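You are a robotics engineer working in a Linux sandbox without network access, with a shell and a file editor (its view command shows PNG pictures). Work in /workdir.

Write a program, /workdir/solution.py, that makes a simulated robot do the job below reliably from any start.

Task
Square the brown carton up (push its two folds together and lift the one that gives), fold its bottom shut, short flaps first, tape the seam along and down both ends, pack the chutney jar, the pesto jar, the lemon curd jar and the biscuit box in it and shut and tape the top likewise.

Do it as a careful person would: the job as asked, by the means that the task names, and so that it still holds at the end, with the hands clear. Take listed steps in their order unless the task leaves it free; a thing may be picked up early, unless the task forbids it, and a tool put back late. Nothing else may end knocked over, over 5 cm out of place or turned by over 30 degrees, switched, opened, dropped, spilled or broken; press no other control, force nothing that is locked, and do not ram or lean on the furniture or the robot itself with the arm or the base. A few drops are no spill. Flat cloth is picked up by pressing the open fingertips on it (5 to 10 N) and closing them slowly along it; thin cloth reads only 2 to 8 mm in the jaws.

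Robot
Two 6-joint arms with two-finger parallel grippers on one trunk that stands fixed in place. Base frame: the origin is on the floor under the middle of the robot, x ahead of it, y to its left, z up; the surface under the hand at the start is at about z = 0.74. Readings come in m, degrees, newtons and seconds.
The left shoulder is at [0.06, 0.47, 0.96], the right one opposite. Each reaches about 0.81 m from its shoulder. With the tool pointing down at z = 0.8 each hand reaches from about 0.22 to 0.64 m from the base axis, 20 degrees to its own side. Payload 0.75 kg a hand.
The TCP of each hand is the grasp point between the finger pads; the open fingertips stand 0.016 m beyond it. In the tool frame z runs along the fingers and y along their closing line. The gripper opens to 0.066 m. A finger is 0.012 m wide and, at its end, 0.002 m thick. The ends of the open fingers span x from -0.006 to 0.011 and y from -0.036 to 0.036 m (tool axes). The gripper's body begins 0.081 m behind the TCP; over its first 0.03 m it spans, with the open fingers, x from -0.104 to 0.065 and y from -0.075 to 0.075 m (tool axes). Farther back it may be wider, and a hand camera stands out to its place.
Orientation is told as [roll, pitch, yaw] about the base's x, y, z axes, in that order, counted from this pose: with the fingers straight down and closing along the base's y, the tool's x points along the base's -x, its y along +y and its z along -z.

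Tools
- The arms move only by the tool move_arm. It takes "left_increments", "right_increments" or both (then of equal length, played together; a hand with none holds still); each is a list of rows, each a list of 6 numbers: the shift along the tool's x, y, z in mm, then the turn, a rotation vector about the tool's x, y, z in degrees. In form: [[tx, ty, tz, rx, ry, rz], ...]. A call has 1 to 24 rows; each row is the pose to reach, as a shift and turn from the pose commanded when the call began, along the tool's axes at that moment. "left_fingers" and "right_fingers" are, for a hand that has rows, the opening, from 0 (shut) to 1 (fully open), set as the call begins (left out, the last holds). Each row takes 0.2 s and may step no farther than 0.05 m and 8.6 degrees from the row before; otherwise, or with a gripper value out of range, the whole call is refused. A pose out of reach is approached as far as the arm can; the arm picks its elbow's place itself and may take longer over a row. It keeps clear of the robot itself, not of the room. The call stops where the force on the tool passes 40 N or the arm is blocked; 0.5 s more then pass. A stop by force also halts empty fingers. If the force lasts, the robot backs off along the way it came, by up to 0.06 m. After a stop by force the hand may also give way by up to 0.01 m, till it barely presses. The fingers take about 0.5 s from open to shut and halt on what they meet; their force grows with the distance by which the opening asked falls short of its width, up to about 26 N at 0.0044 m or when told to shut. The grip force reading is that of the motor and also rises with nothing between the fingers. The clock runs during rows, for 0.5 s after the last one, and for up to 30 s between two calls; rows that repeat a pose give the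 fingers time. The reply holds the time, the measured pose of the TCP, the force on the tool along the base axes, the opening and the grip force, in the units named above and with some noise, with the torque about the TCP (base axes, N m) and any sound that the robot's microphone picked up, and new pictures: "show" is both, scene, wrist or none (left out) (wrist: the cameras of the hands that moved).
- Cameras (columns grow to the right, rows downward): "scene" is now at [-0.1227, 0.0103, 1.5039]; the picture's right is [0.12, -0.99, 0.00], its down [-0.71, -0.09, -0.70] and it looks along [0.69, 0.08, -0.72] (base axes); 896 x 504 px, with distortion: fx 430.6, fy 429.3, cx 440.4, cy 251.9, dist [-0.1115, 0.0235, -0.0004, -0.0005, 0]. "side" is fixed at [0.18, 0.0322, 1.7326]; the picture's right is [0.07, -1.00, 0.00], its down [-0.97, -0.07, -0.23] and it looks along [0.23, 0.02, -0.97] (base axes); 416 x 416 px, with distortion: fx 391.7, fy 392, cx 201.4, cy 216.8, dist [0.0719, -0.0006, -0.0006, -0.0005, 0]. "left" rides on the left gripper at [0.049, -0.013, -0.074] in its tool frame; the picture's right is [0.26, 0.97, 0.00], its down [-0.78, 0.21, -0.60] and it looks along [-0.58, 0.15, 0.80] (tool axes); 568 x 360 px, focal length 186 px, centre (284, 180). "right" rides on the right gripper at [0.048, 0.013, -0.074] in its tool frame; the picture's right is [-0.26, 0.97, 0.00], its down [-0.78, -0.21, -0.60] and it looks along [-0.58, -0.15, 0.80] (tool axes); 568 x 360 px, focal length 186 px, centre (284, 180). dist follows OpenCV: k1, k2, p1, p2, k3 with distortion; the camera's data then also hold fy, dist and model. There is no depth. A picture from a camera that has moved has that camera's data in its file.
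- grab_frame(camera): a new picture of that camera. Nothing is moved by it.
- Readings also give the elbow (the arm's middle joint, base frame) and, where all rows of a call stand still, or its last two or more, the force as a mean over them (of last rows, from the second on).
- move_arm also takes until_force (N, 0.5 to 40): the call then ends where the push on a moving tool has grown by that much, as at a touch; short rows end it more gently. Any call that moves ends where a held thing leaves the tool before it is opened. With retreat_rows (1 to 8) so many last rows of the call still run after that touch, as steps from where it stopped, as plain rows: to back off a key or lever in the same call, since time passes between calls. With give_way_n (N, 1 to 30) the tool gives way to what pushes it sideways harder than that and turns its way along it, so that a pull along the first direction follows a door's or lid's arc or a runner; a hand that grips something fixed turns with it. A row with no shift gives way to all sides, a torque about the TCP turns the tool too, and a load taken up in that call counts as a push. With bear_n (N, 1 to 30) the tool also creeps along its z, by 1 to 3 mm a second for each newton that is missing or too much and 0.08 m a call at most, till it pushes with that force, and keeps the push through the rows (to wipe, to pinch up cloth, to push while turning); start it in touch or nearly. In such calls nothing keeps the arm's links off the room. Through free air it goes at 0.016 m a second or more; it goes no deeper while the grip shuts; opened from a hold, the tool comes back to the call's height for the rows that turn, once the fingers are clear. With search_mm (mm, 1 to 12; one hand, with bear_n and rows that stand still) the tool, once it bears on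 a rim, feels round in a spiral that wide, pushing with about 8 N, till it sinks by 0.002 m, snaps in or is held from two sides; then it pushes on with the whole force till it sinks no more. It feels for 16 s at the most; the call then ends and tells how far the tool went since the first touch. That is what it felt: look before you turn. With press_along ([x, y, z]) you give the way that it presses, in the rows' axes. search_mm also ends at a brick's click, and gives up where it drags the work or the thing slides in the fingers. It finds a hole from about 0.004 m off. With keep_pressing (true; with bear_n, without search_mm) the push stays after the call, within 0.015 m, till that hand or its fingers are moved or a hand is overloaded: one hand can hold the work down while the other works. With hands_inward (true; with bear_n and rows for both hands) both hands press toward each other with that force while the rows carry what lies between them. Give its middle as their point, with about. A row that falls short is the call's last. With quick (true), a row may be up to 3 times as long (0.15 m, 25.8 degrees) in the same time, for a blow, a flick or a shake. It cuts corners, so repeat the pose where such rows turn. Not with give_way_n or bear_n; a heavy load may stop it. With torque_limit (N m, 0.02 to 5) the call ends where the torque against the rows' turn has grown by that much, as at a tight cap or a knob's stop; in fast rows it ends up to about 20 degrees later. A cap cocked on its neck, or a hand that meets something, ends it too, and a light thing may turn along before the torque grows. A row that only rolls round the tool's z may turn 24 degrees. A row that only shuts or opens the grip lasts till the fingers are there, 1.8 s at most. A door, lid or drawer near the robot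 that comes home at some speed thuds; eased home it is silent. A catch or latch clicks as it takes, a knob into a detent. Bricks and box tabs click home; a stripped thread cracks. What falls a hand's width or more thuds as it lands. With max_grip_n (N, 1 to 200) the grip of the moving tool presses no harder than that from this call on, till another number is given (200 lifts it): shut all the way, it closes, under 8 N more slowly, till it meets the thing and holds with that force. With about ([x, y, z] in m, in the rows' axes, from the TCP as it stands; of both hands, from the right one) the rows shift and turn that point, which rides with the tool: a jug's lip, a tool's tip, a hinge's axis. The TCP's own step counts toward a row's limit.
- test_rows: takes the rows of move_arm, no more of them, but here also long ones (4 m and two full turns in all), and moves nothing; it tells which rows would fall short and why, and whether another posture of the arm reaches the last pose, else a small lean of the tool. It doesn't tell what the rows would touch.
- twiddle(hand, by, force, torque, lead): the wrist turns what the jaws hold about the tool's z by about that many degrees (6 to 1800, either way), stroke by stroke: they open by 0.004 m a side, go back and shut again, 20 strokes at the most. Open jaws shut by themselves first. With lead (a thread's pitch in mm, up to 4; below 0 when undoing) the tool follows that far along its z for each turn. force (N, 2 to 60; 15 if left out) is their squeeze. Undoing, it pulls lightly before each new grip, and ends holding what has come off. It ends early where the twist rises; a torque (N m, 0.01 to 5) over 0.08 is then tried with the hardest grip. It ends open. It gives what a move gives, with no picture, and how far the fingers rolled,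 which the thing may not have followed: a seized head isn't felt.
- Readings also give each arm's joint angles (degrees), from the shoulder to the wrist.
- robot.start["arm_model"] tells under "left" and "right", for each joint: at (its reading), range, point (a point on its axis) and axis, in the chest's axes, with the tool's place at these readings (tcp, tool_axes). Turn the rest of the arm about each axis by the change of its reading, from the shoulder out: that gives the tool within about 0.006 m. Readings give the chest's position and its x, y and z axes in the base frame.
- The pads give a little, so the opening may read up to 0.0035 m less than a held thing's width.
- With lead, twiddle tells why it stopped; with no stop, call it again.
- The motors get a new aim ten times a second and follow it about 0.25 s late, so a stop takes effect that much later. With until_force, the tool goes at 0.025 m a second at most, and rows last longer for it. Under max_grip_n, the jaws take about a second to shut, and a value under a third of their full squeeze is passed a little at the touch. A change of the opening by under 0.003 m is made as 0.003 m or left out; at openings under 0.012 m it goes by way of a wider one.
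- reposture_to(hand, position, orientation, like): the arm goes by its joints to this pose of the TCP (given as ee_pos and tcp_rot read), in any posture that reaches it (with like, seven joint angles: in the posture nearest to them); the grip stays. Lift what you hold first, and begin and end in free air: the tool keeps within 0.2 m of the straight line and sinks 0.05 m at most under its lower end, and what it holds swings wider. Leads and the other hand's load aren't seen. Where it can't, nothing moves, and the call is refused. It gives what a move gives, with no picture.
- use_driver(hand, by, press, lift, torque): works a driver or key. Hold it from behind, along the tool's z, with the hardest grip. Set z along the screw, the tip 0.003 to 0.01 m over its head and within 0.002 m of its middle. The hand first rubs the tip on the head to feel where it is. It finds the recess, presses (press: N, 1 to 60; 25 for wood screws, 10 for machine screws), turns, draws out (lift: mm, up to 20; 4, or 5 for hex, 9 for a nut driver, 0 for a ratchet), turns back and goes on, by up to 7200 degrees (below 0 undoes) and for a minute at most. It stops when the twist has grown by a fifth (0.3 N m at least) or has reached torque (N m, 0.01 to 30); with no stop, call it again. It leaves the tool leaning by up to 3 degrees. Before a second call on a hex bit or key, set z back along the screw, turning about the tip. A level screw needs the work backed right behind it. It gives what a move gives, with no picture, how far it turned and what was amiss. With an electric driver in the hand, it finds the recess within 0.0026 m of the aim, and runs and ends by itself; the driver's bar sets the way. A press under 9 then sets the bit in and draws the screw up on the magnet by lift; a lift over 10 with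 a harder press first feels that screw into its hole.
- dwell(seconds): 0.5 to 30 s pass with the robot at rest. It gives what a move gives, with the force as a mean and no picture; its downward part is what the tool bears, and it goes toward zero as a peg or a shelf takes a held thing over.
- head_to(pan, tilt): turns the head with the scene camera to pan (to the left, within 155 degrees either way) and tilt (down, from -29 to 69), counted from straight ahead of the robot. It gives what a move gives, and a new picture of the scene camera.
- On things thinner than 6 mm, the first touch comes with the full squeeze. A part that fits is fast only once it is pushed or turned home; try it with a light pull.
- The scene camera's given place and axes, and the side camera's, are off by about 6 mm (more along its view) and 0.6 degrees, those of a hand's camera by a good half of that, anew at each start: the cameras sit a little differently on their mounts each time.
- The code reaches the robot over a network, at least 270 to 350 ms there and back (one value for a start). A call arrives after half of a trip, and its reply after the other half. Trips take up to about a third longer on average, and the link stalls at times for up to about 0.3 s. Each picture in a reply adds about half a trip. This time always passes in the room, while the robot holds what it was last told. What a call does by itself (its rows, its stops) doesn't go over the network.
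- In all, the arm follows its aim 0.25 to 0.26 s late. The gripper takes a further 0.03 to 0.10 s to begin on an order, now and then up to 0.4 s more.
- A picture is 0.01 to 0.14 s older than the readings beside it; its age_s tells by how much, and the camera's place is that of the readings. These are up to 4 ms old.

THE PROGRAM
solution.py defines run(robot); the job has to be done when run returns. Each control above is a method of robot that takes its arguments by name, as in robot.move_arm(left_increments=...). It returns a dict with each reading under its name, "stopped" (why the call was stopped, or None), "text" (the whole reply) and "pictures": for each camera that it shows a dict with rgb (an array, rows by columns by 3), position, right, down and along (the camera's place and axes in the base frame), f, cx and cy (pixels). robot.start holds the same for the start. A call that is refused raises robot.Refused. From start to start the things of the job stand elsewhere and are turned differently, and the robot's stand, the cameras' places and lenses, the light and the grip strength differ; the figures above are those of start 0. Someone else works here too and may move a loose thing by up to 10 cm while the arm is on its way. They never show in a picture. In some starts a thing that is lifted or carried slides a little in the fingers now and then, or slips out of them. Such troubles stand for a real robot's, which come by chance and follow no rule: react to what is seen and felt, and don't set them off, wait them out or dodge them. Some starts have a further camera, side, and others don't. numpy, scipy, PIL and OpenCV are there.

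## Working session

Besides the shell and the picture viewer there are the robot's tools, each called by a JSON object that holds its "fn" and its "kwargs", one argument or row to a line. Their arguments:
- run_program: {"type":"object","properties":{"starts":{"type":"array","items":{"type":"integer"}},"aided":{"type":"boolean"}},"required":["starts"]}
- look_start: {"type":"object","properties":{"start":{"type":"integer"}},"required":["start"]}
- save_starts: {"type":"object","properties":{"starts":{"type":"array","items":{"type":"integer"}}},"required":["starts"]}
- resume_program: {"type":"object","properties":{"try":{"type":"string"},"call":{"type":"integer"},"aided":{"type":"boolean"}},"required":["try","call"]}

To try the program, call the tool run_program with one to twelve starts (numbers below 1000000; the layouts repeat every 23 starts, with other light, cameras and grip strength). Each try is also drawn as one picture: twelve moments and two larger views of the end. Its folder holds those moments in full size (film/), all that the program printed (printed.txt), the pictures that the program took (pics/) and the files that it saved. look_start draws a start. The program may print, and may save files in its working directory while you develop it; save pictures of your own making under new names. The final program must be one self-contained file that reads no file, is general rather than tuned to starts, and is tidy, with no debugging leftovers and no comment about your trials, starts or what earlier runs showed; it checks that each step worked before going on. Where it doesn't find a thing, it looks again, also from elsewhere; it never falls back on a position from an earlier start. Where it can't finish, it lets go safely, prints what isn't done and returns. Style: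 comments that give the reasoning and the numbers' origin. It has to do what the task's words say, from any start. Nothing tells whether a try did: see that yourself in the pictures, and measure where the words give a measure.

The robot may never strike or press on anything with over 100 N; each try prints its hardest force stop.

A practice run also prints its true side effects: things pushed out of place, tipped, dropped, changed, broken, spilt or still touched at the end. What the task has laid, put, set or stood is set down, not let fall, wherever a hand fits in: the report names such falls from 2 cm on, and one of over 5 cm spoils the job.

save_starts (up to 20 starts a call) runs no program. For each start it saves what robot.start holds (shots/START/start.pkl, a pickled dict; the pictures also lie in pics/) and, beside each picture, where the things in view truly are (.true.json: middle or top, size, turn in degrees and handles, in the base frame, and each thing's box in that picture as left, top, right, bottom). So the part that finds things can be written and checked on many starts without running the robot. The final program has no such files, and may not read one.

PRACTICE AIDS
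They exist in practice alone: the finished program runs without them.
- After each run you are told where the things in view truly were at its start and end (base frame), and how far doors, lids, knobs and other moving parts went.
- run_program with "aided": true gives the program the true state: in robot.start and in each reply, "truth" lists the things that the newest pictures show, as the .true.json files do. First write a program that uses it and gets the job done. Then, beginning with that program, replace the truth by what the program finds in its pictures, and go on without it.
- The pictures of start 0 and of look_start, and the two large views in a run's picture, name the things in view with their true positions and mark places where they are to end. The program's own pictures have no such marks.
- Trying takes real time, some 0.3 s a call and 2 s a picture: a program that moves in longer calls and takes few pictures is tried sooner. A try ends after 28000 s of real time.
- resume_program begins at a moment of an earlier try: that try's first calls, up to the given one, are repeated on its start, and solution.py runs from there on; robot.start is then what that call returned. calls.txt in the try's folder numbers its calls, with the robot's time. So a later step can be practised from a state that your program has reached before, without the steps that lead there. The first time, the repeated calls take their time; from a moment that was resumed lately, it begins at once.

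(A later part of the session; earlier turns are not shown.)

```bash
cd /workdir && cat src/b_vision.py src/b_vision2.py
```

```text
# ----------------------------------------------------------------------------
# The carton: a parallelogram of four walls with a flap at either end of each.
# ----------------------------------------------------------------------------
TABLE = 0.74
LENGTH, WIDTH, HEIGHT, FLAP, BOARD = 0.2, 0.15, 0.101, 0.074, 0.0035
NEAR, FAR, RIGHT, LEFT = range(4)  # the sides of the standing carton, as the robot sees them
SLOT = 0.003  # a flap is this much shorter than its wall at either end


class Carton:
    """`axes` are the long walls' direction, the one across them and the tube's axis.

    `corner` is the angle between the walls, 90 being square.  `upper` and `lower` hold the flaps'
    angles, by side: 0 in line with the wall, 90 shut.
    """

    def __init__(self, centre, axes, corner=90.0, upper=0.0, lower=0.0):
        self.centre, self.axes, self.corner = centre, axes, corner
        self.upper, self.lower = np.ones(4) * upper, np.ones(4) * lower
        self.along, self.side, self.up = axes.T

    def changed(self, by):
        """by: as changes() gives it.  A change of the corner leaves the left wall where it is."""
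        axes, corner = spin(by[3:6]) @ self.axes, self.corner + by[6]
        centre = self.centre + by[:3] + axes @ (heading(corner) - heading(self.corner)) * WIDTH / 2
        return Carton(centre, axes, corner, self.upper + by[7:11], self.lower + by[11:])

    def but(self, **parts):
        return Carton(**{name: getattr(self, name) for name in ("centre", "axes", "corner", "upper", "lower")} | parts)

    def carried(self, start, end):
        """The carton after the hand that holds it has gone from the pose `start` to the pose `end`."""
        change = end[1] @ start[1].T
        return self.but(centre=end[0] + change @ (self.centre - start[0]), axes=change @ self.axes)

    @property
    def mouth(self):
        """The middle between the upper short flaps' creases."""
        return self.centre + self.up * (HEIGHT / 2 - BOARD)

    def wall(self, side):
        """Middle of the board, outward direction and half the length of a wall."""
        short = self.axes @ heading(self.corner)
        offset, outward, half = ((self.along * LENGTH / 2, np.cross(short, self.up), WIDTH / 2) if side < RIGHT
                                 else (short * WIDTH / 2, self.side, LENGTH / 2))
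        sign = -1 if side % 2 else 1
        return self.centre + (offset + outward * BOARD / 2) * sign, outward * sign, half

    def crease(self, side, end=1):
        """Middle of a flap's crease and the direction out of the box.  Short flaps fold one board lower."""
        middle, outward, _ = self.wall(side)
        return middle + self.up * end * (HEIGHT / 2 - BOARD * (side < RIGHT)), outward

    def boards(self):
        """Middles, axes (length, height, thickness) and half sizes of the twelve boards."""
        middles, axes, halves = [], [], []
        for side in range(4):
            middle, outward, half = self.wall(side)
            length = np.cross(self.up, outward)
            middles.append(middle)
            axes.append([length, self.up, outward])
            halves.append([half, HEIGHT / 2 - BOARD * (side < RIGHT), BOARD / 2])
            for end, angle in ((1, self.upper[side]), (-1, self.lower[side])):
                s, c = np.sin(np.radians(angle)), np.cos(np.radians(angle))
                flap = self.up * end * c - outward * s
                middles.append(middle + self.up * end * halves[side * 3][1] + flap * (FLAP / 2 + 0.001))
                axes.append([length, flap, outward * c + self.up * end * s])
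                halves.append([half - SLOT, FLAP / 2, BOARD / 2])
        return np.array(middles), np.array(axes), np.array(halves)


def lying(origin, across, corner=2.0):
    """The carton on its left wall, whose middle is over `origin`; at 2 degrees it is flat, as it comes."""
    axes = np.column_stack([across, Z, np.cross(across, Z)])
    return Carton(flat(origin) + Z * (TABLE + BOARD) + axes @ heading(corner) * WIDTH / 2, axes, corner)


def standing(place, along, shut=False):
    """The square carton on the edges of its lower flaps, or on its shut bottom."""
    height = TABLE + HEIGHT / 2 + (BOARD / 2 if shut else FLAP + 0.001)
    return Carton(flat(place) + Z * height, np.column_stack([along, np.cross(Z, along), Z]), lower=90.0 * shut)


def changes(shift=0.0, height=0.0, tilt=0.0, yaw=0.0, corner=0.0, upper=0.0, lower=0.0):
    """A carton's 15 freedoms (m and degrees), as a change or as how far each is in doubt."""
    return np.r_[np.ones(2) * shift, height, tilt, tilt, yaw, corner, np.ones(4) * upper, np.ones(4) * lower]


def board_points(boards, which, local):
    middles, axes, halves = boards
    return middles[which] + np.einsum("nij,ni->nj", axes[which], local * halves[which])


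def first_hit(boards, eye, rays):
    """In lengths of each ray, where it first meets a board; infinite if nowhere."""
    middles, axes, halves = boards
    start = np.einsum("bij,bj->bi", axes, eye - middles)
    slope = np.einsum("bij,nj->nbi", axes, rays) + 1e-12
    ends = (-halves - start) / slope, (halves - start) / slope
    enter, leave = np.minimum(*ends).max(2), np.maximum(*ends).min(2)
    return np.where((enter < leave) & (enter > 0), enter, np.inf).min(1)


# ----------------------------------------------------------------------------
# Pictures.
# ----------------------------------------------------------------------------
class View:
    """One picture, with its camera's pose: `axes` has the picture's right, down and along as columns."""

    def __init__(self, picture, camera, arm=None):
        self.camera, self.arm, self.joints = camera, arm, arm and arm.told_joints
        rgb = cv2.GaussianBlur(np.asarray(picture["rgb"], np.float32), (0, 0), 0.7)
        # Table and walls are nearly white: scaled to a grey of 180, they take out cast and exposure.
        pale = rgb[(rgb[..., 2] > 100) & (rgb[..., 0] < 1.45 * rgb[..., 2])]
        self.rgb = rgb * 180 / (np.median(pale, 0) if len(pale) > 3000 else np.float32((185, 172, 152)))
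        self.focus = vec(picture["f"], picture.get("fy", picture["f"]))
        self.middle = vec(picture["cx"], picture["cy"]) - 0.5
        self.lens = vec(*picture.get("dist", [0] * 5))
        axes = np.column_stack([picture["right"], picture["down"], picture["along"]])
        self.told = self.pose = vec(*picture["position"]), Rotation.from_matrix(axes).as_matrix()

    def corrected(self, errors):
        """The camera's pose, given the shift and turn of its mount and then its arm's joint offsets."""
        eye, axes = self.arm.corrected(self.told, self.joints, errors[6:]) if self.arm else self.told
        return eye + axes @ errors[:3], axes @ spin(errors[3:6])

    def project(self, points, pose=None):
        eye, axes = pose or self.pose
        local = (np.atleast_2d(points) - eye) @ axes
        x, y = np.clip(local[:, :2] / np.maximum(local[:, 2:], 1e-3), -2, 2).T
        k1, k2, p1, p2, k3 = self.lens
        r = x * x + y * y
        radial = 1 + r * (k1 + r * (k2 + r * k3))
        return np.column_stack([x * radial + 2 * p1 * x * y + p2 * (r + 2 * x * x),
                                y * radial + 2 * p2 * x * y + p1 * (r + 2 * y * y)]) * self.focus + self.middle

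    def rays(self, pixels):
        plain = (np.reshape(pixels, (-1, 1, 2)) - self.middle) / self.focus
        plain = cv2.undistortPoints(plain, np.eye(3), self.lens).reshape(-1, 2)
        return np.column_stack([plain, np.ones(len(plain))]) @ self.pose[1].T

    def at_height(self, pixels, z):
        eye, rays = self.pose[0], self.rays(pixels)
        return eye + rays * (z - eye[2]) / rays[:, 2:]

    def sample(self, image, pixels):
        """Values of `image` at an array of pixels; not a number outside the picture."""
        maps = np.asarray(pixels, np.float32)
        return cv2.remap(image, maps[..., 0], maps[..., 1], cv2.INTER_LINEAR, borderValue=(np.nan,) * 3)

    def outline(self, boards):
        """Points of the boards' edges that lie against the background, and the outward way in the picture."""
        middles, axes, halves = boards
        which, local, tangent, outward = [], [], [], []
        for board in range(len(middles)):
            for run, across in ((0, 1), (1, 0)):
                count = int(halves[board, run] / 0.003)
                for sign in (1, -1):
                    points = np.zeros((count, 3))
                    points[:, run], points[:, across] = (np.arange(count) + 0.5) / count * 2 - 1, sign
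                    which += [board] * count
                    local.append(points)
                    tangent += [axes[board, run]] * count
                    outward += [axes[board, across] * sign] * count
        which, local, tangent, outward = np.array(which), np.vstack(local), np.array(tangent), np.array(outward)
        eye = self.pose[0]
        away = np.cross(tangent, board_points(boards, which, local) - eye)
        away *= (np.sign((away * outward).sum(1)) / np.linalg.norm(away, axis=1))[:, None]
        local[:, 2] = np.sign((away * axes[which, 2]).sum(1))  # of a board's two faces, the one that shows outermost
        points = board_points(boards, which, local)
        pixels = self.project(points)
        run = self.project(points + tangent * 0.001) - pixels
        normals = run[:, ::-1] * (1, -1) / (np.linalg.norm(run, axis=1, keepdims=True) + 1e-9)
        normals *= np.sign(((self.project(points + away * 0.001) - pixels) * normals).sum(1))[:, None]
        depth = (points - eye) @ self.pose[1][:, 2]
        keep = (depth > 0.03) & (pixels > 3).all(1) & (pixels < np.array(self.rgb.shape[1::-1]) - 4).all(1)
        for beyond in (0.5, 2.5, 5):
            rays = points + away * (depth * beyond / self.focus[0])[:, None] - eye
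            keep[keep] = np.isinf(first_hit(boards, eye, rays[keep]))
        return which[keep], local[keep], pixels[keep], normals[keep]

    def edges(self, pixels, normals, reach):
        """How far along its normal each point is from a step from brown to paler, how clear that is, and
        whether something black is at the point.

        The step is sought in the blue channel, in which card and table differ most.  It needs brown on
        its inner side, which leaves out the black robot.
        """
        if not len(pixels):
            return np.zeros(0), np.zeros(0), np.zeros(0, bool)
        steps = np.arange(-reach - 6, reach + 7)
        lines = pixels[:, None] + normals[:, None] * steps[:, None]
        aside = normals[:, None, ::-1] * (1, -1)
        red, _, blue = np.moveaxis(sum(self.sample(self.rgb, lines + aside * k) for k in (-1, 0, 1)) / 3, 2, 0)
        tint = np.log((red + 6) / (blue + 6))

        def shifted(values, by):
            return values[:, 6 + by:values.shape[1] - 6 + by]

        rise = shifted(blue, 1) - shifted(blue, -1)
        brown = np.fmax.reduce([shifted(tint, k) for k in (-2, -3, -4, -6)])
        paler = np.clip((brown - shifted(tint, 3) - 0.12) / 0.15, 0, 1) * (brown > 0.25)
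        clear = np.nan_to_num(np.clip(rise / (shifted(blue, 2) + 10) / 0.25, 0, 1) * paler)
        rise = np.nan_to_num(rise)
        peak = (rise >= np.roll(rise, 1, 1)) & (rise > np.roll(rise, -1, 1))
        peak[:, [0, -1]] = False
        best = np.argmax(clear * peak * np.exp(-(steps[6:-6] / reach) ** 2), 1)
        rows = np.arange(len(best))
        before, here, after = (rise[rows, np.clip(best + k, 0, 2 * reach)] for k in (-1, 0, 1))
        fine = np.clip((before - after) / (2 * (before - 2 * here + after) - 1e-6), -0.5, 0.5)
        black = (red < 75) & (tint < 0.25)
        return best - reach + fine, (clear * peak)[rows, best], black[:, reach + 2:reach + 11].any(1)

    def brown(self):
        """1 where the picture has the colour of card, -1 where not, 0 where the black robot may hide it."""
        red, green, blue = np.moveaxis(np.log(self.rgb + 6), 2, 0)
        tint = red - blue
        card = (tint > 0.27) & (tint < 0.9) & (red - green > 0.28 * tint) & (red - green < 0.6 * tint)
        return np.where(card, 1, np.where(self.rgb.max(2) < 75, 0, -1)).astype(np.float32)

    def silhouette(self, boards):
        mask = np.zeros(self.rgb.shape[:2], np.uint8)
        corners = np.array(list(itertools.product((-1, 1), repeat=3)))
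        for board in range(len(boards[0])):
            pixels = self.project(board_points(boards, np.full(8, board), corners))
            cv2.fillConvexPoly(mask, cv2.convexHull(np.round(pixels).astype(np.int32)), 1)
        return mask

    def search(self, carton, span, swing):
        """The carton, moved by up to `span` pixels and `swing` degrees, where it covers the most brown."""
        brown, found = np.pad(self.brown(), span, constant_values=-1), []
        for yaw in np.arange(-swing, swing + 1, 5):
            guess = carton.changed(changes(yaw=yaw))
            for reach in (span, 8):  # the second round takes out what perspective has changed
                mask = self.silhouette(guess.boards())
                x, y, w, h = cv2.boundingRect(mask)
                window = brown[y + span - reach:y + span + reach + h, x + span - reach:x + span + reach + w]
                cover = cv2.matchTemplate(window, mask[y:y + h, x:x + w].astype(np.float32), cv2.TM_CCORR)
                _, score, _, best = cv2.minMaxLoc(cover)
                there = self.at_height(self.project(guess.centre) + best - reach, guess.centre[2])[0]
                guess = guess.changed(changes(shift=(there - guess.centre)[:2]))
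            found.append((score, guess))
        return max(found, key=lambda entry: entry[0])[1]


class Eyes:
    """The cameras, with what is known of their errors."""

    # Doubt in a mount (m, degrees; twice as much along the view) and in the joints' readings, as the robot's
    # description gives it, and what calibration leaves over in a single picture.
    SCENE_DOUBT = vec(0.006, 0.006, 0.01, 0.6, 0.6, 0.6, 0, 0, 0, 0, 0, 0)
    HAND_DOUBT = vec(0.003, 0.003, 0.006, 0.35, 0.35, 0.35, 1.0, 0.5, 0.5, 2.5, 1.5, 2.5)
    SLACK = np.repeat((0.001, 0.2, 0), (3, 3, 6))

    def __init__(self, body):
        self.body = body
        self.errors = {camera: np.zeros(12) for camera in ("scene", "left", "right")}

    def look(self, camera="scene"):
        picture = self.body.call("grab_frame", camera=camera)["pictures"][camera]
        view = View(picture, camera, getattr(self.body, camera, None))
        view.pose = view.corrected(self.errors[camera])
        return view

    def fit(self, carton, doubt, views, reaches=(14, 10, 7, 5, 4, 3), learn=False):
        """Bring the carton's outline onto the edges in the pictures; with `learn`, the cameras' errors too.

        Returns the carton and, for each picture, the share of its unhidden outline that lies on an edge.
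        """
        cameras = list(self.errors)
        scale = np.concatenate([doubt, self.SCENE_DOUBT * learn, *[self.HAND_DOUBT * learn] * 2,
                                *(self.SLACK * (1 if view.arm else 0.3) for view in views)])
        state = np.zeros(len(scale))  # in units of the doubt, so that its own weight is 1
        for reach in reaches:
            now = state * scale
            boards = carton.changed(now[:15]).boards()
            nudged = {i: carton.changed(now[:15] + np.eye(15)[i] * doubt * 0.01).boards() for i in np.flatnonzero(doubt)}
            slopes, misses, weights, shares = [], [], [], []
            for index, view in enumerate(views):
                own, slack = 15 + 12 * cameras.index(view.camera), 51 + 12 * index
                errors = self.errors[view.camera] + now[own:own + 12] + now[slack:slack + 12]
                view.pose = view.corrected(errors)
                which, local, pixels, normals = view.outline(boards)
                points = board_points(boards, which, local)
                slope = np.zeros((len(points), len(scale)))
                for i, other in nudged.items():
                    slope[:, i] = ((view.project(board_points(other, which, local)) - pixels) * normals).sum(1) * 100
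                for first, i in itertools.product((own, slack), range(12)):
                    if scale[first + i]:
                        pose = view.corrected(errors + np.eye(12)[i] * scale[first + i] * 0.01)
                        slope[:, first + i] = ((view.project(points, pose) - pixels) * normals).sum(1) * 100
                miss, clear, hidden = view.edges(pixels, normals, reach)
                slopes.append(slope), misses.append(miss), weights.append(clear)
                shares.append(((clear > 0.3) & (abs(miss) < 1.5)).sum() / ((clear > 0.3) | ~hidden).sum().clip(30))
            slope, miss, clear = map(np.concatenate, (slopes, misses, weights))
            step = np.zeros(len(scale))
            for noise in reach / vec(1, 2, 4, 6):  # edges that disagree with the rest count less and less
                weighted = slope.T * clear / (noise ** 2 + (miss - slope @ step) ** 2) / 4
                step = np.linalg.solve(weighted @ slope + np.eye(len(scale)), weighted @ miss - state)
            state += step
        for index, camera in enumerate(cameras):
            self.errors[camera] = self.errors[camera] + (state * scale)[15 + 12 * index:27 + 12 * index]
        return carton.changed((state * scale)[:15]), np.array(shares)


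# ----------------------------------------------------------------------------
# The other things.  Each is sought in a plan: the picture as it would fall on the level of the thing's top.
# ----------------------------------------------------------------------------
TRAY_FLOOR = TABLE + 0.004
JAR = vec(0.052, 0.069)  # width between the jaws, height
BISCUITS = vec(0.045, 0.06)


class Plan:
    """A square of `half` metres around `centre` at 1 mm a pixel; rows run along x, columns along y."""

    def __init__(self, view, centre, half):
        self.half = round(half * 1000)
        self.centre = centre
        cells = np.indices((2 * self.half + 1,) * 2).reshape(2, -1).T
        pixels = view.project(self.point(cells)).reshape(2 * self.half + 1, -1, 2)
        self.log = np.log(np.nan_to_num(view.sample(view.rgb, pixels)) + 6)
        self.red, self.green, self.blue = np.moveaxis(self.log, 2, 0)

    def point(self, cells):
        return self.centre + (np.asarray(cells) - self.half) / 1000 @ np.eye(3)[:2]

    def blobs(self, mask, least):
        """Middle, long direction, length and width of each patch of at least `least` square millimetres."""
        labels, count = ndimage.label(cv2.morphologyEx(mask.astype(np.uint8), cv2.MORPH_OPEN, np.ones((3, 3))))
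        for label in 1 + np.flatnonzero(np.bincount(labels.ravel(), minlength=count + 1)[1:] >= least):
            points = self.point(np.argwhere(labels == label))
            way = np.linalg.eigh(np.cov(points.T))[1][:, 2]
            across = np.cross(Z, way)
            ends = np.percentile(points @ np.column_stack([way, across]), (0.5, 99.5), axis=0)
            yield way * ends[:, 0].mean() + across * ends[:, 1].mean() + Z * self.centre[2], way, *(ends[1] - ends[0])


def best_cell(score):
    return np.array(np.unravel_index(score.argmax(), score.shape))


def find_jars(view, around, half):
    """The middles of the lids: even discs of 24 mm radius, golden or glaring, with an edge all round."""
    plan = Plan(view, flat(around) + Z * (TRAY_FLOOR + JAR[1]), half)
    smooth = cv2.GaussianBlur(plan.log, (0, 0), 1)

    def step(way, inner, outer):
        ends = [cv2.warpAffine(smooth, np.column_stack([np.eye(2), way[:2] * radius]), smooth.shape[:2])
                for radius in (inner, outer)]
        change = np.linalg.norm(ends[1] - ends[0], axis=2)
        return change / (change + 0.2)

    ways = [heading(angle) for angle in range(0, 360, 15)]
    edges = np.sort([step(way, 22, 26) for way in ways], axis=0)
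    rough = np.mean([step(way, 14, 18) for way in ways[::2]], axis=0)
    tint, orange = plan.red - plan.blue, plan.red - plan.green
    gold = (tint > 0.2) & (orange > -0.12) & (orange < 0.33 * tint) | (plan.green > np.log(225))
    score = (edges.mean(0) + edges[:8].mean(0) - rough) / 2 * cv2.blur(gold.astype(np.float32), (31, 31)) ** 2
    found = []
    while score.max() > 0.36:
        cell = best_cell(score)
        found.append(plan.point(cell))
        cv2.circle(score, cell[::-1].tolist(), 45, 0, -1)
    return found


def find_biscuits(view, around, half):
    """Middle and long direction of the biscuit box's top: pale, with a dark frame of 39 by 72 mm."""
    plan = Plan(view, flat(around) + Z * (TRAY_FLOOR + BISCUITS[1]), half)
    tint = plan.red - plan.blue
    layers = np.dstack([tint, (tint < 0.25) & (plan.blue > np.log(100))]).astype(np.float32)

    def match(yaw):
        turning = cv2.getRotationMatrix2D((plan.half,) * 2, -yaw, 1)
        brown, white = np.moveaxis(cv2.warpAffine(layers, turning, layers.shape[:2]), 2, 0)
        steps = []
        for axis, size, frame in ((0, (30, 3), 36), (1, (3, 62), 19)):
            line = cv2.blur(brown, size)
            steps += [np.roll(line, sign * frame, axis) - np.roll(line, sign * (frame - 6), axis) for sign in (1, -1)]
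        score = np.prod(np.clip(steps, 0, 0.3), 0) ** 0.25 * cv2.blur(white, (29, 61)) ** 2
        cell = best_cell(score)
        return score.max(), yaw, (cv2.invertAffineTransform(turning) @ (*cell[::-1], 1))[::-1]

    rough = max(map(match, range(-90, 90, 6)), key=lambda entry: entry[0])[1]
    score, yaw, cell = max(map(match, range(rough - 4, rough + 5)), key=lambda entry: entry[0])
    return [(plan.point(cell), heading(yaw))] if score > 0.17 else []


def find_tray(view):
    """Points round the rim of the green tray."""
    plan = Plan(view, vec(0.5, 0.15, TABLE + 0.01), 0.36)
    green = (plan.green - plan.red > 0.15) & (plan.green - plan.blue > 0.05)
    green = ndimage.binary_opening(green, iterations=2)
    labels = ndimage.label(ndimage.maximum_filter(green, 61))[0] * green  # what stands on it cuts it in pieces
    cells = np.argwhere(labels == 1 + np.bincount(labels.ravel(), minlength=2)[1:].argmax())
    return rim(plan.point(cv2.boxPoints(cv2.minAreaRect(cells.astype(np.float32))))) if len(cells) > 3000 else None


def rim(corners):
    return np.vstack([np.linspace(a, b, 20) for a, b in zip(corners, np.roll(corners, 1, 0))])


def find_gun(view, around, half):
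    """The front end of the tape gun's red handle (21 by 131 mm) and the way from there to its nose.

    The roll's red hub tells which end is the front.  From afar the handle's flank shows too, so it is
    sought at half its height; from close above, at its top.
    """
    plan = Plan(view, flat(around) + Z * (TABLE + (0.04 if view.arm else 0.029)), half)
    blobs = list(plan.blobs((plan.red - plan.green > 0.33) & (plan.green - plan.blue < 0.5 * (plan.red - plan.green)), 600))
    for (middle, way, length, width), (hub, *_) in itertools.permutations(blobs, 2):
        if 0.11 < length < 0.175 and width < 0.07 and 0.08 < abs((hub - middle) @ way) < 0.17:
            way = way * np.sign((hub - middle) @ way)
            return middle + way * (length / 2 if view.arm else 0.066), way
    return None


def find_table_edge(view):
    """How far ahead the table begins: coming toward the robot, the first darkening right across it."""
    plan = Plan(view, vec(0.25, -0.1, TABLE), 0.3)
    pale = np.where(plan.red - plan.blue < 0.25, plan.blue, np.nan)
    drop = np.nanmedian(pale[238:388] - plan.blue[230:380], axis=1)
    return plan.point((234 + np.flatnonzero(drop > 0.2).max(initial=0), 0))[0]
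```

```bash
cd /workdir && cat src/c_room.py src/e_flaps.py
```

```text
# ----------------------------------------------------------------------------
# What must not be touched, and the state of the job.
# ----------------------------------------------------------------------------
PARKED = vec(40, -9, 96, 0, 93, 5)  # either arm's joints with the hand high on its own side
ASIDE = vec(0, -9, 96, 0, 93, 0)  # the same, out of the scene camera's way


def block(x, y, z):
    return np.array(list(itertools.product(*(np.linspace(a, b, int((b - a) / 0.025) + 2) for a, b in (x, y, z)))))


# The gripper in the tool's frame: rail, depth camera, hand camera, wrist, and the open fingers' backs.
GRIPPER = np.vstack([block((-0.023, 0.023), (-0.075, 0.075), (-0.111, -0.081)),
                     block((-0.104, -0.04), (-0.022, 0.022), (-0.13, -0.085)),
                     block((0.037, 0.065), (-0.026, 0.026), (-0.088, -0.06)),
                     block((-0.035, 0.035), (-0.035, 0.035), (-0.24, -0.111))])
FINGERS = np.array([(x * width, y * back, z) for z, width, back in ((0.014, 0.006, 0.036), (-0.01, 0.011, 0.047),
                                                                    (-0.03, 0.015, 0.056), (-0.055, 0.02, 0.065))
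                    for x in (-1, 1) for y in (-1, 1)])


def posts(points, radius, top):
    """Obstacles are upright cylinders: x, y, radius and height of the top."""
    return np.array([(*point[:2], radius, top) for point in points]).reshape(-1, 4)


def gun_posts(front, nose):
    """The lying tape gun, from its handle's front end: handle, roll, and the arm that bears the roller."""
    left = np.cross(Z, nose)
    return np.vstack([posts(np.linspace(front, front - nose * 0.125, 7), 0.015, TABLE + 0.045),
                      posts([front + nose * 0.058 + left * 0.03], 0.053, TABLE + 0.06),
                      posts(np.linspace(front, front + nose * 0.155 - left * 0.03, 7), 0.02, TABLE + 0.06)])


def midline(points, half, count):
    middle = points.mean(0)
    way = np.linalg.svd(points - middle)[2][0]
    return np.linspace(middle - way * half, middle + way * half, count)


def distance(points, obstacles):
    """From the nearest of the points to the nearest obstacle."""
    beside = np.linalg.norm(points[:, None, :2] - obstacles[:, :2], axis=2) - obstacles[:, 2]
    return np.maximum(beside, points[:, 2:] - obstacles[:, 3]).min(initial=1)


def leeway(arm, pose, obstacles, carton=None):
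    """How far (m) the hand at this pose is from trouble; below 0 it is in it.

    A degree to a joint's limit or to a nearly straight wrist counts as 3 mm.  The robot's own platform ends
    at x = 0.2 and z = 0.82, and the robot refuses to bring a wrist within 0.12 m of its shoulder's axis.
    """
    found = arm.postures(pose)
    if not found or np.linalg.norm(pose[0] - pose[1][:, 2] * HAND - arm.shoulder) > REACH:
        return -1.0
    wrist = pose[0] - pose[1][:, 2] * HAND - arm.shoulder
    points = pose[0] + np.vstack([GRIPPER, FINGERS]) @ pose[1].T
    margins = [room(found[0]) * 0.003, (found[0][4] - 15) * 0.003, np.hypot(*wrist[:2]) - 0.12,
               np.maximum(points[:, 0] - 0.2, points[:, 2] - 0.82).min(), distance(points, obstacles)]
    if carton:
        middles, axes, halves = carton.boards()
        margins.append((abs(np.einsum("bij,nbj->nbi", axes, points[:, None] - middles)) - halves).max(2).min())
    return min(margins)


# How far the carton's freedoms are in doubt when it is looked for, in each of its states.
FLAT = changes(0.02, 0.003, 0.3, 5)
LYING = changes(0.02, 0.001, 0.5, 6, corner=12, upper=2, lower=2)
HANGING = changes(0.012, 0.005, 3, 3, corner=12, upper=3, lower=2)
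STANDING = changes(0.015, 0.001, 0.5, 6, corner=8, upper=12, lower=2)
HELD = changes(0.008, 0.001, 0.5, 4, corner=3, upper=10, lower=1)
TAPED = changes(0.015, 0.001, 0.5, 6, corner=1, upper=2, lower=2)


class Job:
    """The robot, and what it has seen."""

    def __init__(self, robot):
        self.body = Body(robot)
        self.eyes = Eyes(self.body)
        self.carton = self.edge = self.tray = self.gun = None
        self.packed = []

    def views(self, arm, spot):
        """Pictures to seek a thing in: the scene camera's, then a hand's from above round `spot`."""
        yield self.eyes.look()
        for swing in (0, -25, 25):
            out = turn(Z, swing) @ unit(flat(spot - arm.shoulder))
            self.body.travel({arm: tips_at(flat(spot) - out * 0.14 + Z * 0.97, leaning(out, 5))}, fingers={arm: 1})
            yield self.eyes.look(arm.name)

    def seek(self, name, finder, arm, spot):
        for view in self.views(arm, spot):
            found = finder(view)
            if found is not None:
                return found
        raise Failed(f"the {name} is nowhere to be seen")

    def survey(self):
        """Look over the table with the arms aside."""
        self.body.travel(dict.fromkeys(self.body.arms, ASIDE))
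        self.edge = find_table_edge(self.eyes.look())
        self.tray = self.seek("tray", find_tray, self.body.left, vec(0.5, 0.2, 0))
        self.seek_gun()

    def seek_gun(self):
        right = self.body.right
        ahead = flat(right.shoulder) + X * 0.42
        self.gun = self.seek("tape gun", lambda view: find_gun(view, ahead, 0.35), right, ahead)

    def obstacles(self):
        """The tray, the row of things down its middle, and the tape gun."""
        return np.vstack([posts(self.tray, 0.002, TABLE + 0.013), gun_posts(*self.gun),
                          posts(midline(self.tray, 0.14, 12), 0.03, TRAY_FLOOR + JAR[1])])

    def locate(self, doubt, *hands, guess=None):
        """Find the carton near where it should be; failing that, farther off, and then with all cameras."""
        guess = guess or self.carton
        views = [self.eyes.look(camera) for camera in ("scene", *(arm.name for arm in hands))]
        carton, shares = self.eyes.fit(guess, doubt, views)
        for more in ((), [arm for arm in self.body.arms if arm.offsets.any() and arm not in hands]):
            if shares[0] < 0.75:
                views += [self.eyes.look(arm.name) for arm in more]
                other, others = self.eyes.fit(views[0].search(guess, 110, 50), doubt, views, (20, 14, 10, 7, 5, 4, 3))
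                if others[0] > shares[0]:
                    carton, shares = other, others
        if shares[0] < 0.5:
            raise Failed("the carton does not look as it should")
        self.carton = carton
        return carton

    def free_place(self, overhang, x, y, gap):
        """The place for the standing carton nearest to (x, y) that keeps `gap` from the tray and has its
        middle `overhang` behind the table's edge.  Where it must be farther ahead, it is farther left too, or
        the left hand would not reach it.
        """
        ahead = max(x, self.edge + overhang)
        corners = np.array([ALONG * i * 0.104 + np.cross(Z, ALONG) * j * 0.079 for i, j in ((1, 1), (1, -1), (-1, -1), (-1, 1))])
        place = vec(ahead, y + ahead - x, TABLE)
        while distance(rim(place + corners), self.obstacles()) < gap and place[1] > -0.14:
            place -= Y * 0.005
        return place


ALONG = heading(160)  # the seam's direction at which both hands reach all four flaps, and the gun the seam

# Postures that look at the flat carton and between them move every joint widely: of some hundred such
# postures, the seven that leave the least doubt in the fingertips' place (0.8 mm).
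VIEWPOINTS = {
    "left": ((43, 35, 85, 78, 55, -55), (43, 48, 42, 31, 88, -96), (81, 37, 70, -63, 69, -135), (79, 29, 96, -74, 55, -92),
             (77, 41, 60, -40, 76, 23), (76, 45, 44, -21, 86, 88), (32, 53, 51, 73, 81, 111)),
    "right": ((6, 34, 70, 53, 98, 117), (72, 47, 47, -28, 105, 54), (79, 19, 110, -68, 81, 14), (84, 34, 86, -56, 89, -108),
              (79, 37, 75, -54, 102, -144), (21, 36, 55, 28, 92, -160), (18, 22, 100, 55, 65, -20))}


def calibrate(job):
    """Use the flat carton as a target to find the joints' offsets and how the three cameras are mounted.

    As read, the fingertips are up to 15 mm and 6 degrees off; afterwards they agree with the pictures to 1 or 2 mm.
    """
    body, eyes = job.body, job.eyes
    for _ in range(3):
        job.locate(FLAT)
        views = [eyes.look()]
        for arm in body.arms:
            for q in VIEWPOINTS[arm.name]:
                body.travel({arm: vec(*q)}, fingers={arm: 1}, rest=2)
                views.append(eyes.look(arm.name))
            body.travel({arm: PARKED})
        views.append(eyes.look())
        before = dict(eyes.errors)
        carton, shares = eyes.fit(lying(job.carton.wall(LEFT)[0], job.carton.along), changes(0.02, 0.0005, 0.1, 3), views,
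                                  (36, 30, 20, 12, 8, 5, 4, 3, 3), learn=True)
        if min(shares[0], shares[-1]) > 0.7 and np.median(shares) > 0.7:
            job.carton = carton
            for arm in body.arms:
                arm.offsets = eyes.errors[arm.name][6:]
                body.reposture(arm, ASIDE)
            return
        eyes.errors = before  # the carton was moved meanwhile
    raise Failed("the cameras do not agree about the carton")


# ----------------------------------------------------------------------------
# Folding the upper flaps.  They spring back to half their angle, and the empty carton slides at 0.5 N, so a
# hand always holds what is folded and takes up the other one's push.
# ----------------------------------------------------------------------------
def squared(carton):
    """The standing carton, exactly level and square."""
    along = unit(flat(carton.along))
    return carton.but(axes=np.column_stack([along, np.cross(Z, along), Z]), corner=90.0)


def on_flap(carton, side, angle, radius, clear=0.0):
    """The point `clear` off the outer face of a flap that is bent by `angle`, `radius` from its crease."""
    crease, outward = carton.crease(side)
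    return crease + turn(np.cross(outward, Z), angle) @ (Z * radius + outward * clear)


def against(carton, side, angle):
    """The direction that folds this flap further."""
    return on_flap(carton, side, angle, 0, -1) - carton.crease(side)[0]


def nip(carton, side, angle, back, tilt, offset):
    """The hand that pinches a flap, leaning by `tilt` in its plane toward `back`, where its camera is."""
    flap = on_flap(carton, side, angle, 1) - carton.crease(side)[0]
    s, c = np.sin(np.radians(tilt)), np.cos(np.radians(tilt))
    return tips_at(on_flap(carton, side, angle, 0.034) + back * offset, tool_axes(-flap * c - back * s, back * c - flap * s))


def backed(pose, by):
    return pose[0] - pose[1][:, 2] * by, pose[1]


def take_flaps(job, holds):
    """Pinch flaps with {arm: function that gives its pose on a carton}.  Returns the carton as last seen."""
    body = job.body
    for _ in range(3):
        for arm, hold in holds.items():
            body.travel({arm: backed(hold(job.carton), 0.07)}, fingers={arm: 0.8})
        carton = job.locate(STANDING)
        body.place({arm: backed(hold(carton), 0.05) for arm, hold in holds.items()})
        body.move({arm: hold(carton) for arm, hold in holds.items()}, step=0.015)
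        body.grip(dict.fromkeys(holds, 0))
        if all(map(holds_card, holds)):
            return carton
        leave_flaps(body, *holds)
    raise Failed("the hands do not get hold of the flaps")


def leave_flaps(body, *arms):
    body.grip(dict.fromkeys(arms, 0.7))
    body.move({arm: backed(arm.goal, 0.06) for arm in arms})


def loosen_short_flaps(job):
    """Bend each stiff short flap in a pinch: a push would shear the open tube."""
    body, right = job.body, job.body.right
    for side in (FAR, NEAR):
        def hold(carton, angle=None):
            back = np.cross(Z, carton.wall(NEAR)[1])
            return nip(carton, side, carton.upper[side] if angle is None else angle, back, 15, -0.015)

        if job.carton.upper[side] < 10:
            carton = take_flaps(job, {right: hold})
            body.move({right: [hold(carton, angle) for angle in (10, 20, 31, 42, 33, 25)]}, step=0.01, swing=4)
            leave_flaps(body, right)
            job.carton.upper[side] = 18
    job.locate(STANDING)


def ratchet(body, arm, hand, way, angle, last):
    """Push a short flap from `angle` to `last`; `hand` and `way` give pose and direction for an angle.

    In a tube that is not quite square the flap's corner wedges against a long flap.  That would square the
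    tube, did the push not pin it to the table: so wherever the push passes some 15 N, the hand lets up.
    """
    for _ in range(16):
        body.move({arm: hand(angle)}, push={arm: way(angle) * 4}, step=0.01)
        if arm.lag @ way(angle) > 0.013:
            body.move({arm: (arm.pose[0] - way(angle) * 0.002, arm.goal[1])}, push={arm: 0 * Z}, step=0.015)
            angle = min(angle + 3, last)
        elif angle < last:
            angle = min(angle + 11, last)
        else:
            return
    raise Failed("a short flap jams")


def fold_short_flaps(job):
    """Push the short flaps in against each other, which squares the tube, and leave the right hand holding both.

    Their edges end up 50 mm apart, and its open fingers span 70: it has to be within 5 mm of the middle.
    """
    body = job.body
    left, right = body.arms
    carton, reach = squared(job.locate(STANDING)), 0.066
    a = carton.along

    def near(angle):
        point = on_flap(carton, NEAR, angle, np.interp(angle, (-42, -15, 30), (0.07, 0.06, 0.05)), 0.005)
        return tips_at(point, leaning(-carton.along, np.interp(angle, (-25, 30, 60, 90), (65, 40, 40, 50))))

    def far(angle):
        point = on_flap(carton, FAR, angle, np.interp(angle, (-42, -15, 45, 60), (0.066, 0.058, 0.058, reach)))
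        return tips_at(point + carton.axes @ vec(0.0345, 0.018, 0.002), tool_axes(-Z, carton.side))

    first = min(*carton.upper[:2], 20) - 14
    for arm, (point, axes) in ((right, far(first)), (left, near(first))):
        body.travel({arm: (point + Z * 0.05, axes)}, fingers={arm: arm is right})
    body.place({left: near(first), right: far(first)}, step=0.015)
    for angle in (-15, 5, 25, 42):
        if angle > first + 5:
            body.move({left: near(angle), right: far(angle)},
                      push={left: against(carton, NEAR, angle) * 4, right: against(carton, FAR, angle) * 4}, step=0.01)
    ratchet(body, left, near, functools.partial(against, carton, NEAR), 53, 90)
    carton = squared(job.locate(HELD, guess=carton.but(upper=(100, 52, *carton.upper[2:]))))
    for _ in range(4):
        # The finger slides on the flap up to about 65 degrees; beyond that it would drag the carton along.
        ratchet(body, right, far, functools.partial(against, carton, FAR), 55, 88)
        carton = squared(job.locate(HELD, guess=carton.but(upper=(100, 90, *carton.upper[2:]))))
        miss = (carton.mouth - right.tips) @ carton.along
        if abs(miss) < 0.003:
            break
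        reach = np.clip(reach + miss / 2, 0.06, 0.07)
    else:
        raise Failed("the right hand does not come to rest between the short flaps")
    body.move({left: [left.shifted(Z * 0.03 + a * 0.02), left.shifted(Z * 0.11 + a * 0.08)]}, push={left: 0 * Z})
    body.move({right: right.shifted(-Z * 0.003)}, push={right: -Z * 5})
    body.move({left: left.shifted(Y * 0.12 + Z * 0.04)})
    body.travel({left: PARKED})
    job.carton.upper[:2] = 90


def push_flap(job, arm, side, hand, stages):
    """Fold a long flap through stages of angle and force.  The fingertips' lag tells when it jams."""
    for angle, force in stages:
        way = against(job.carton, side, angle)
        job.body.move({arm: hand(angle)}, push={arm: way * force}, step=0.01)
        if arm.lag @ way > 0.022:
            raise Failed("a long flap jams")
    job.carton.upper[side] = min(angle, 90)


def check_shut(job, arm):
    """Fingertips that press on shut flaps are 7 mm over the short flaps' creases, and up to 8 more as they lean."""
    if not 0 < arm.tips[2] - job.carton.mouth[2] < 0.019:
        raise Failed("a long flap does not lie flat")


def fold_left_flap(job):
    """Half shut, the left flap keeps the short ones down, and the right hand can leave from under it."""
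    body = job.body
    left, right = body.arms
    carton = squared(job.locate(HELD))
    a, s = carton.along, carton.side

    def hand(angle):
        lean = np.clip(130 - angle, 50, 78)  # low, to pass under the right hand
        return tips_at(on_flap(carton, LEFT, angle, np.interp(angle, (-48, -20), (0.07, 0.063)), 0.004),
                       tool_axes(leaning(s, lean)[:, 2], a))

    first = min(carton.upper[LEFT], -8) - 22
    point, axes = hand(first)
    body.travel({left: (point + Z * 0.05 - s * 0.03, axes)}, fingers={left: 0})
    body.place({left: hand(first)})
    push_flap(job, left, LEFT, hand, [(angle, 3) for angle in (-20, -5, 5, 15, 25, 35, 44, 52)])
    if (job.locate(HELD).centre - carton.centre) @ s > 0.008:
        raise Failed("the left flap jams, and the carton slides")
    body.move({right: right.shifted(Z * 0.1 + s * 0.02)}, push={right: 0 * Z})
    push_flap(job, left, LEFT, hand, ((62, 4), (75, 4), (90, 4), (97, 6)))  # from 10 N on, shut fingertips pierce the card
    check_shut(job, left)


def fold_right_flap(job):
    body, right = job.body, job.body.right
    body.move({right: right.shifted(job.carton.side * 0.08 + Z * 0.02)}, fingers={right: 0})
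    carton = squared(job.locate(HELD))
    a, s = carton.along, carton.side

    def hand(angle):
        axes = turn(s, -12) @ turn(a, -np.interp(angle, (-45, -15, 12), (55, 48, 30))) @ tool_axes(-Z, a)
        return tips_at(on_flap(carton, RIGHT, angle, np.interp(angle, (-45, -15), (0.07, 0.06)), 0.004) - a * 0.03, axes)

    first = min(carton.upper[RIGHT], 0) - 16
    point, axes = hand(first)
    body.travel({right: (point + Z * 0.05, axes)})
    body.place({right: hand(first)}, step=0.015)
    # A crease that has never been bent takes 7 N at about 16 degrees.
    stages = (-15, 3), (3, 4), (12, 7), (20, 7), (30, 5), (45, 4), (60, 4), (75, 4), (90, 4), (94, 6)
    push_flap(job, right, RIGHT, hand, [stage for stage in stages if stage[0] > first + 5])
    check_shut(job, right)


def hold_seam(job):
    """The left hand lets its flap spring up and comes down on it again, open, astride the seam's near end."""
    body = job.body
    left, right = body.arms
    carton = squared(job.locate(HELD))
    a, s = carton.along, carton.side

    def hand(angle, radius, roll=12):
        axes = turn(a, roll) @ leaning(-a, 35)  # rolled, so that the left finger comes down first
        return tips_at(on_flap(carton, LEFT, angle, radius, 0.005) + a * 0.062 + axes[:, 1] * np.sign(axes[:, 1] @ s) * 0.034, axes)

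    body.move({left: [left.shifted(Z * 0.03 - s * 0.005), left.shifted(Z * 0.07 - s * 0.04)]}, push={left: 0 * Z}, step=0.012)
    body.move({left: left.shifted(Z * 0.03 + a * 0.04)}, fingers={left: 1})
    point, axes = hand(25, 0.055)
    body.travel({left: (point + Z * 0.03, axes)})
    body.place({left: hand(28, 0.055)}, step=0.015)
    body.move({left: [hand(50, 0.052), hand(70, 0.048), hand(88, 0.044)]}, push={left: -Z * 3}, step=0.01)
    body.move({left: hand(96, 0.042, 0)}, push={left: -Z * 9}, step=0.01)
    body.move({right: right.shifted(Z * 0.1 + s * 0.05)}, push={right: 0 * Z})
    body.move({right: right.shifted(Z * 0.05 + s * 0.05)}, fingers={right: 1})
    check_shut(job, left)
    if job.locate(HELD).upper[2:].min() < 78:
        raise Failed("the long flaps do not lie flat")


def fold_flaps(job):
    for step in (fold_short_flaps, fold_left_flap, fold_right_flap, hold_seam):
        step(job)
```

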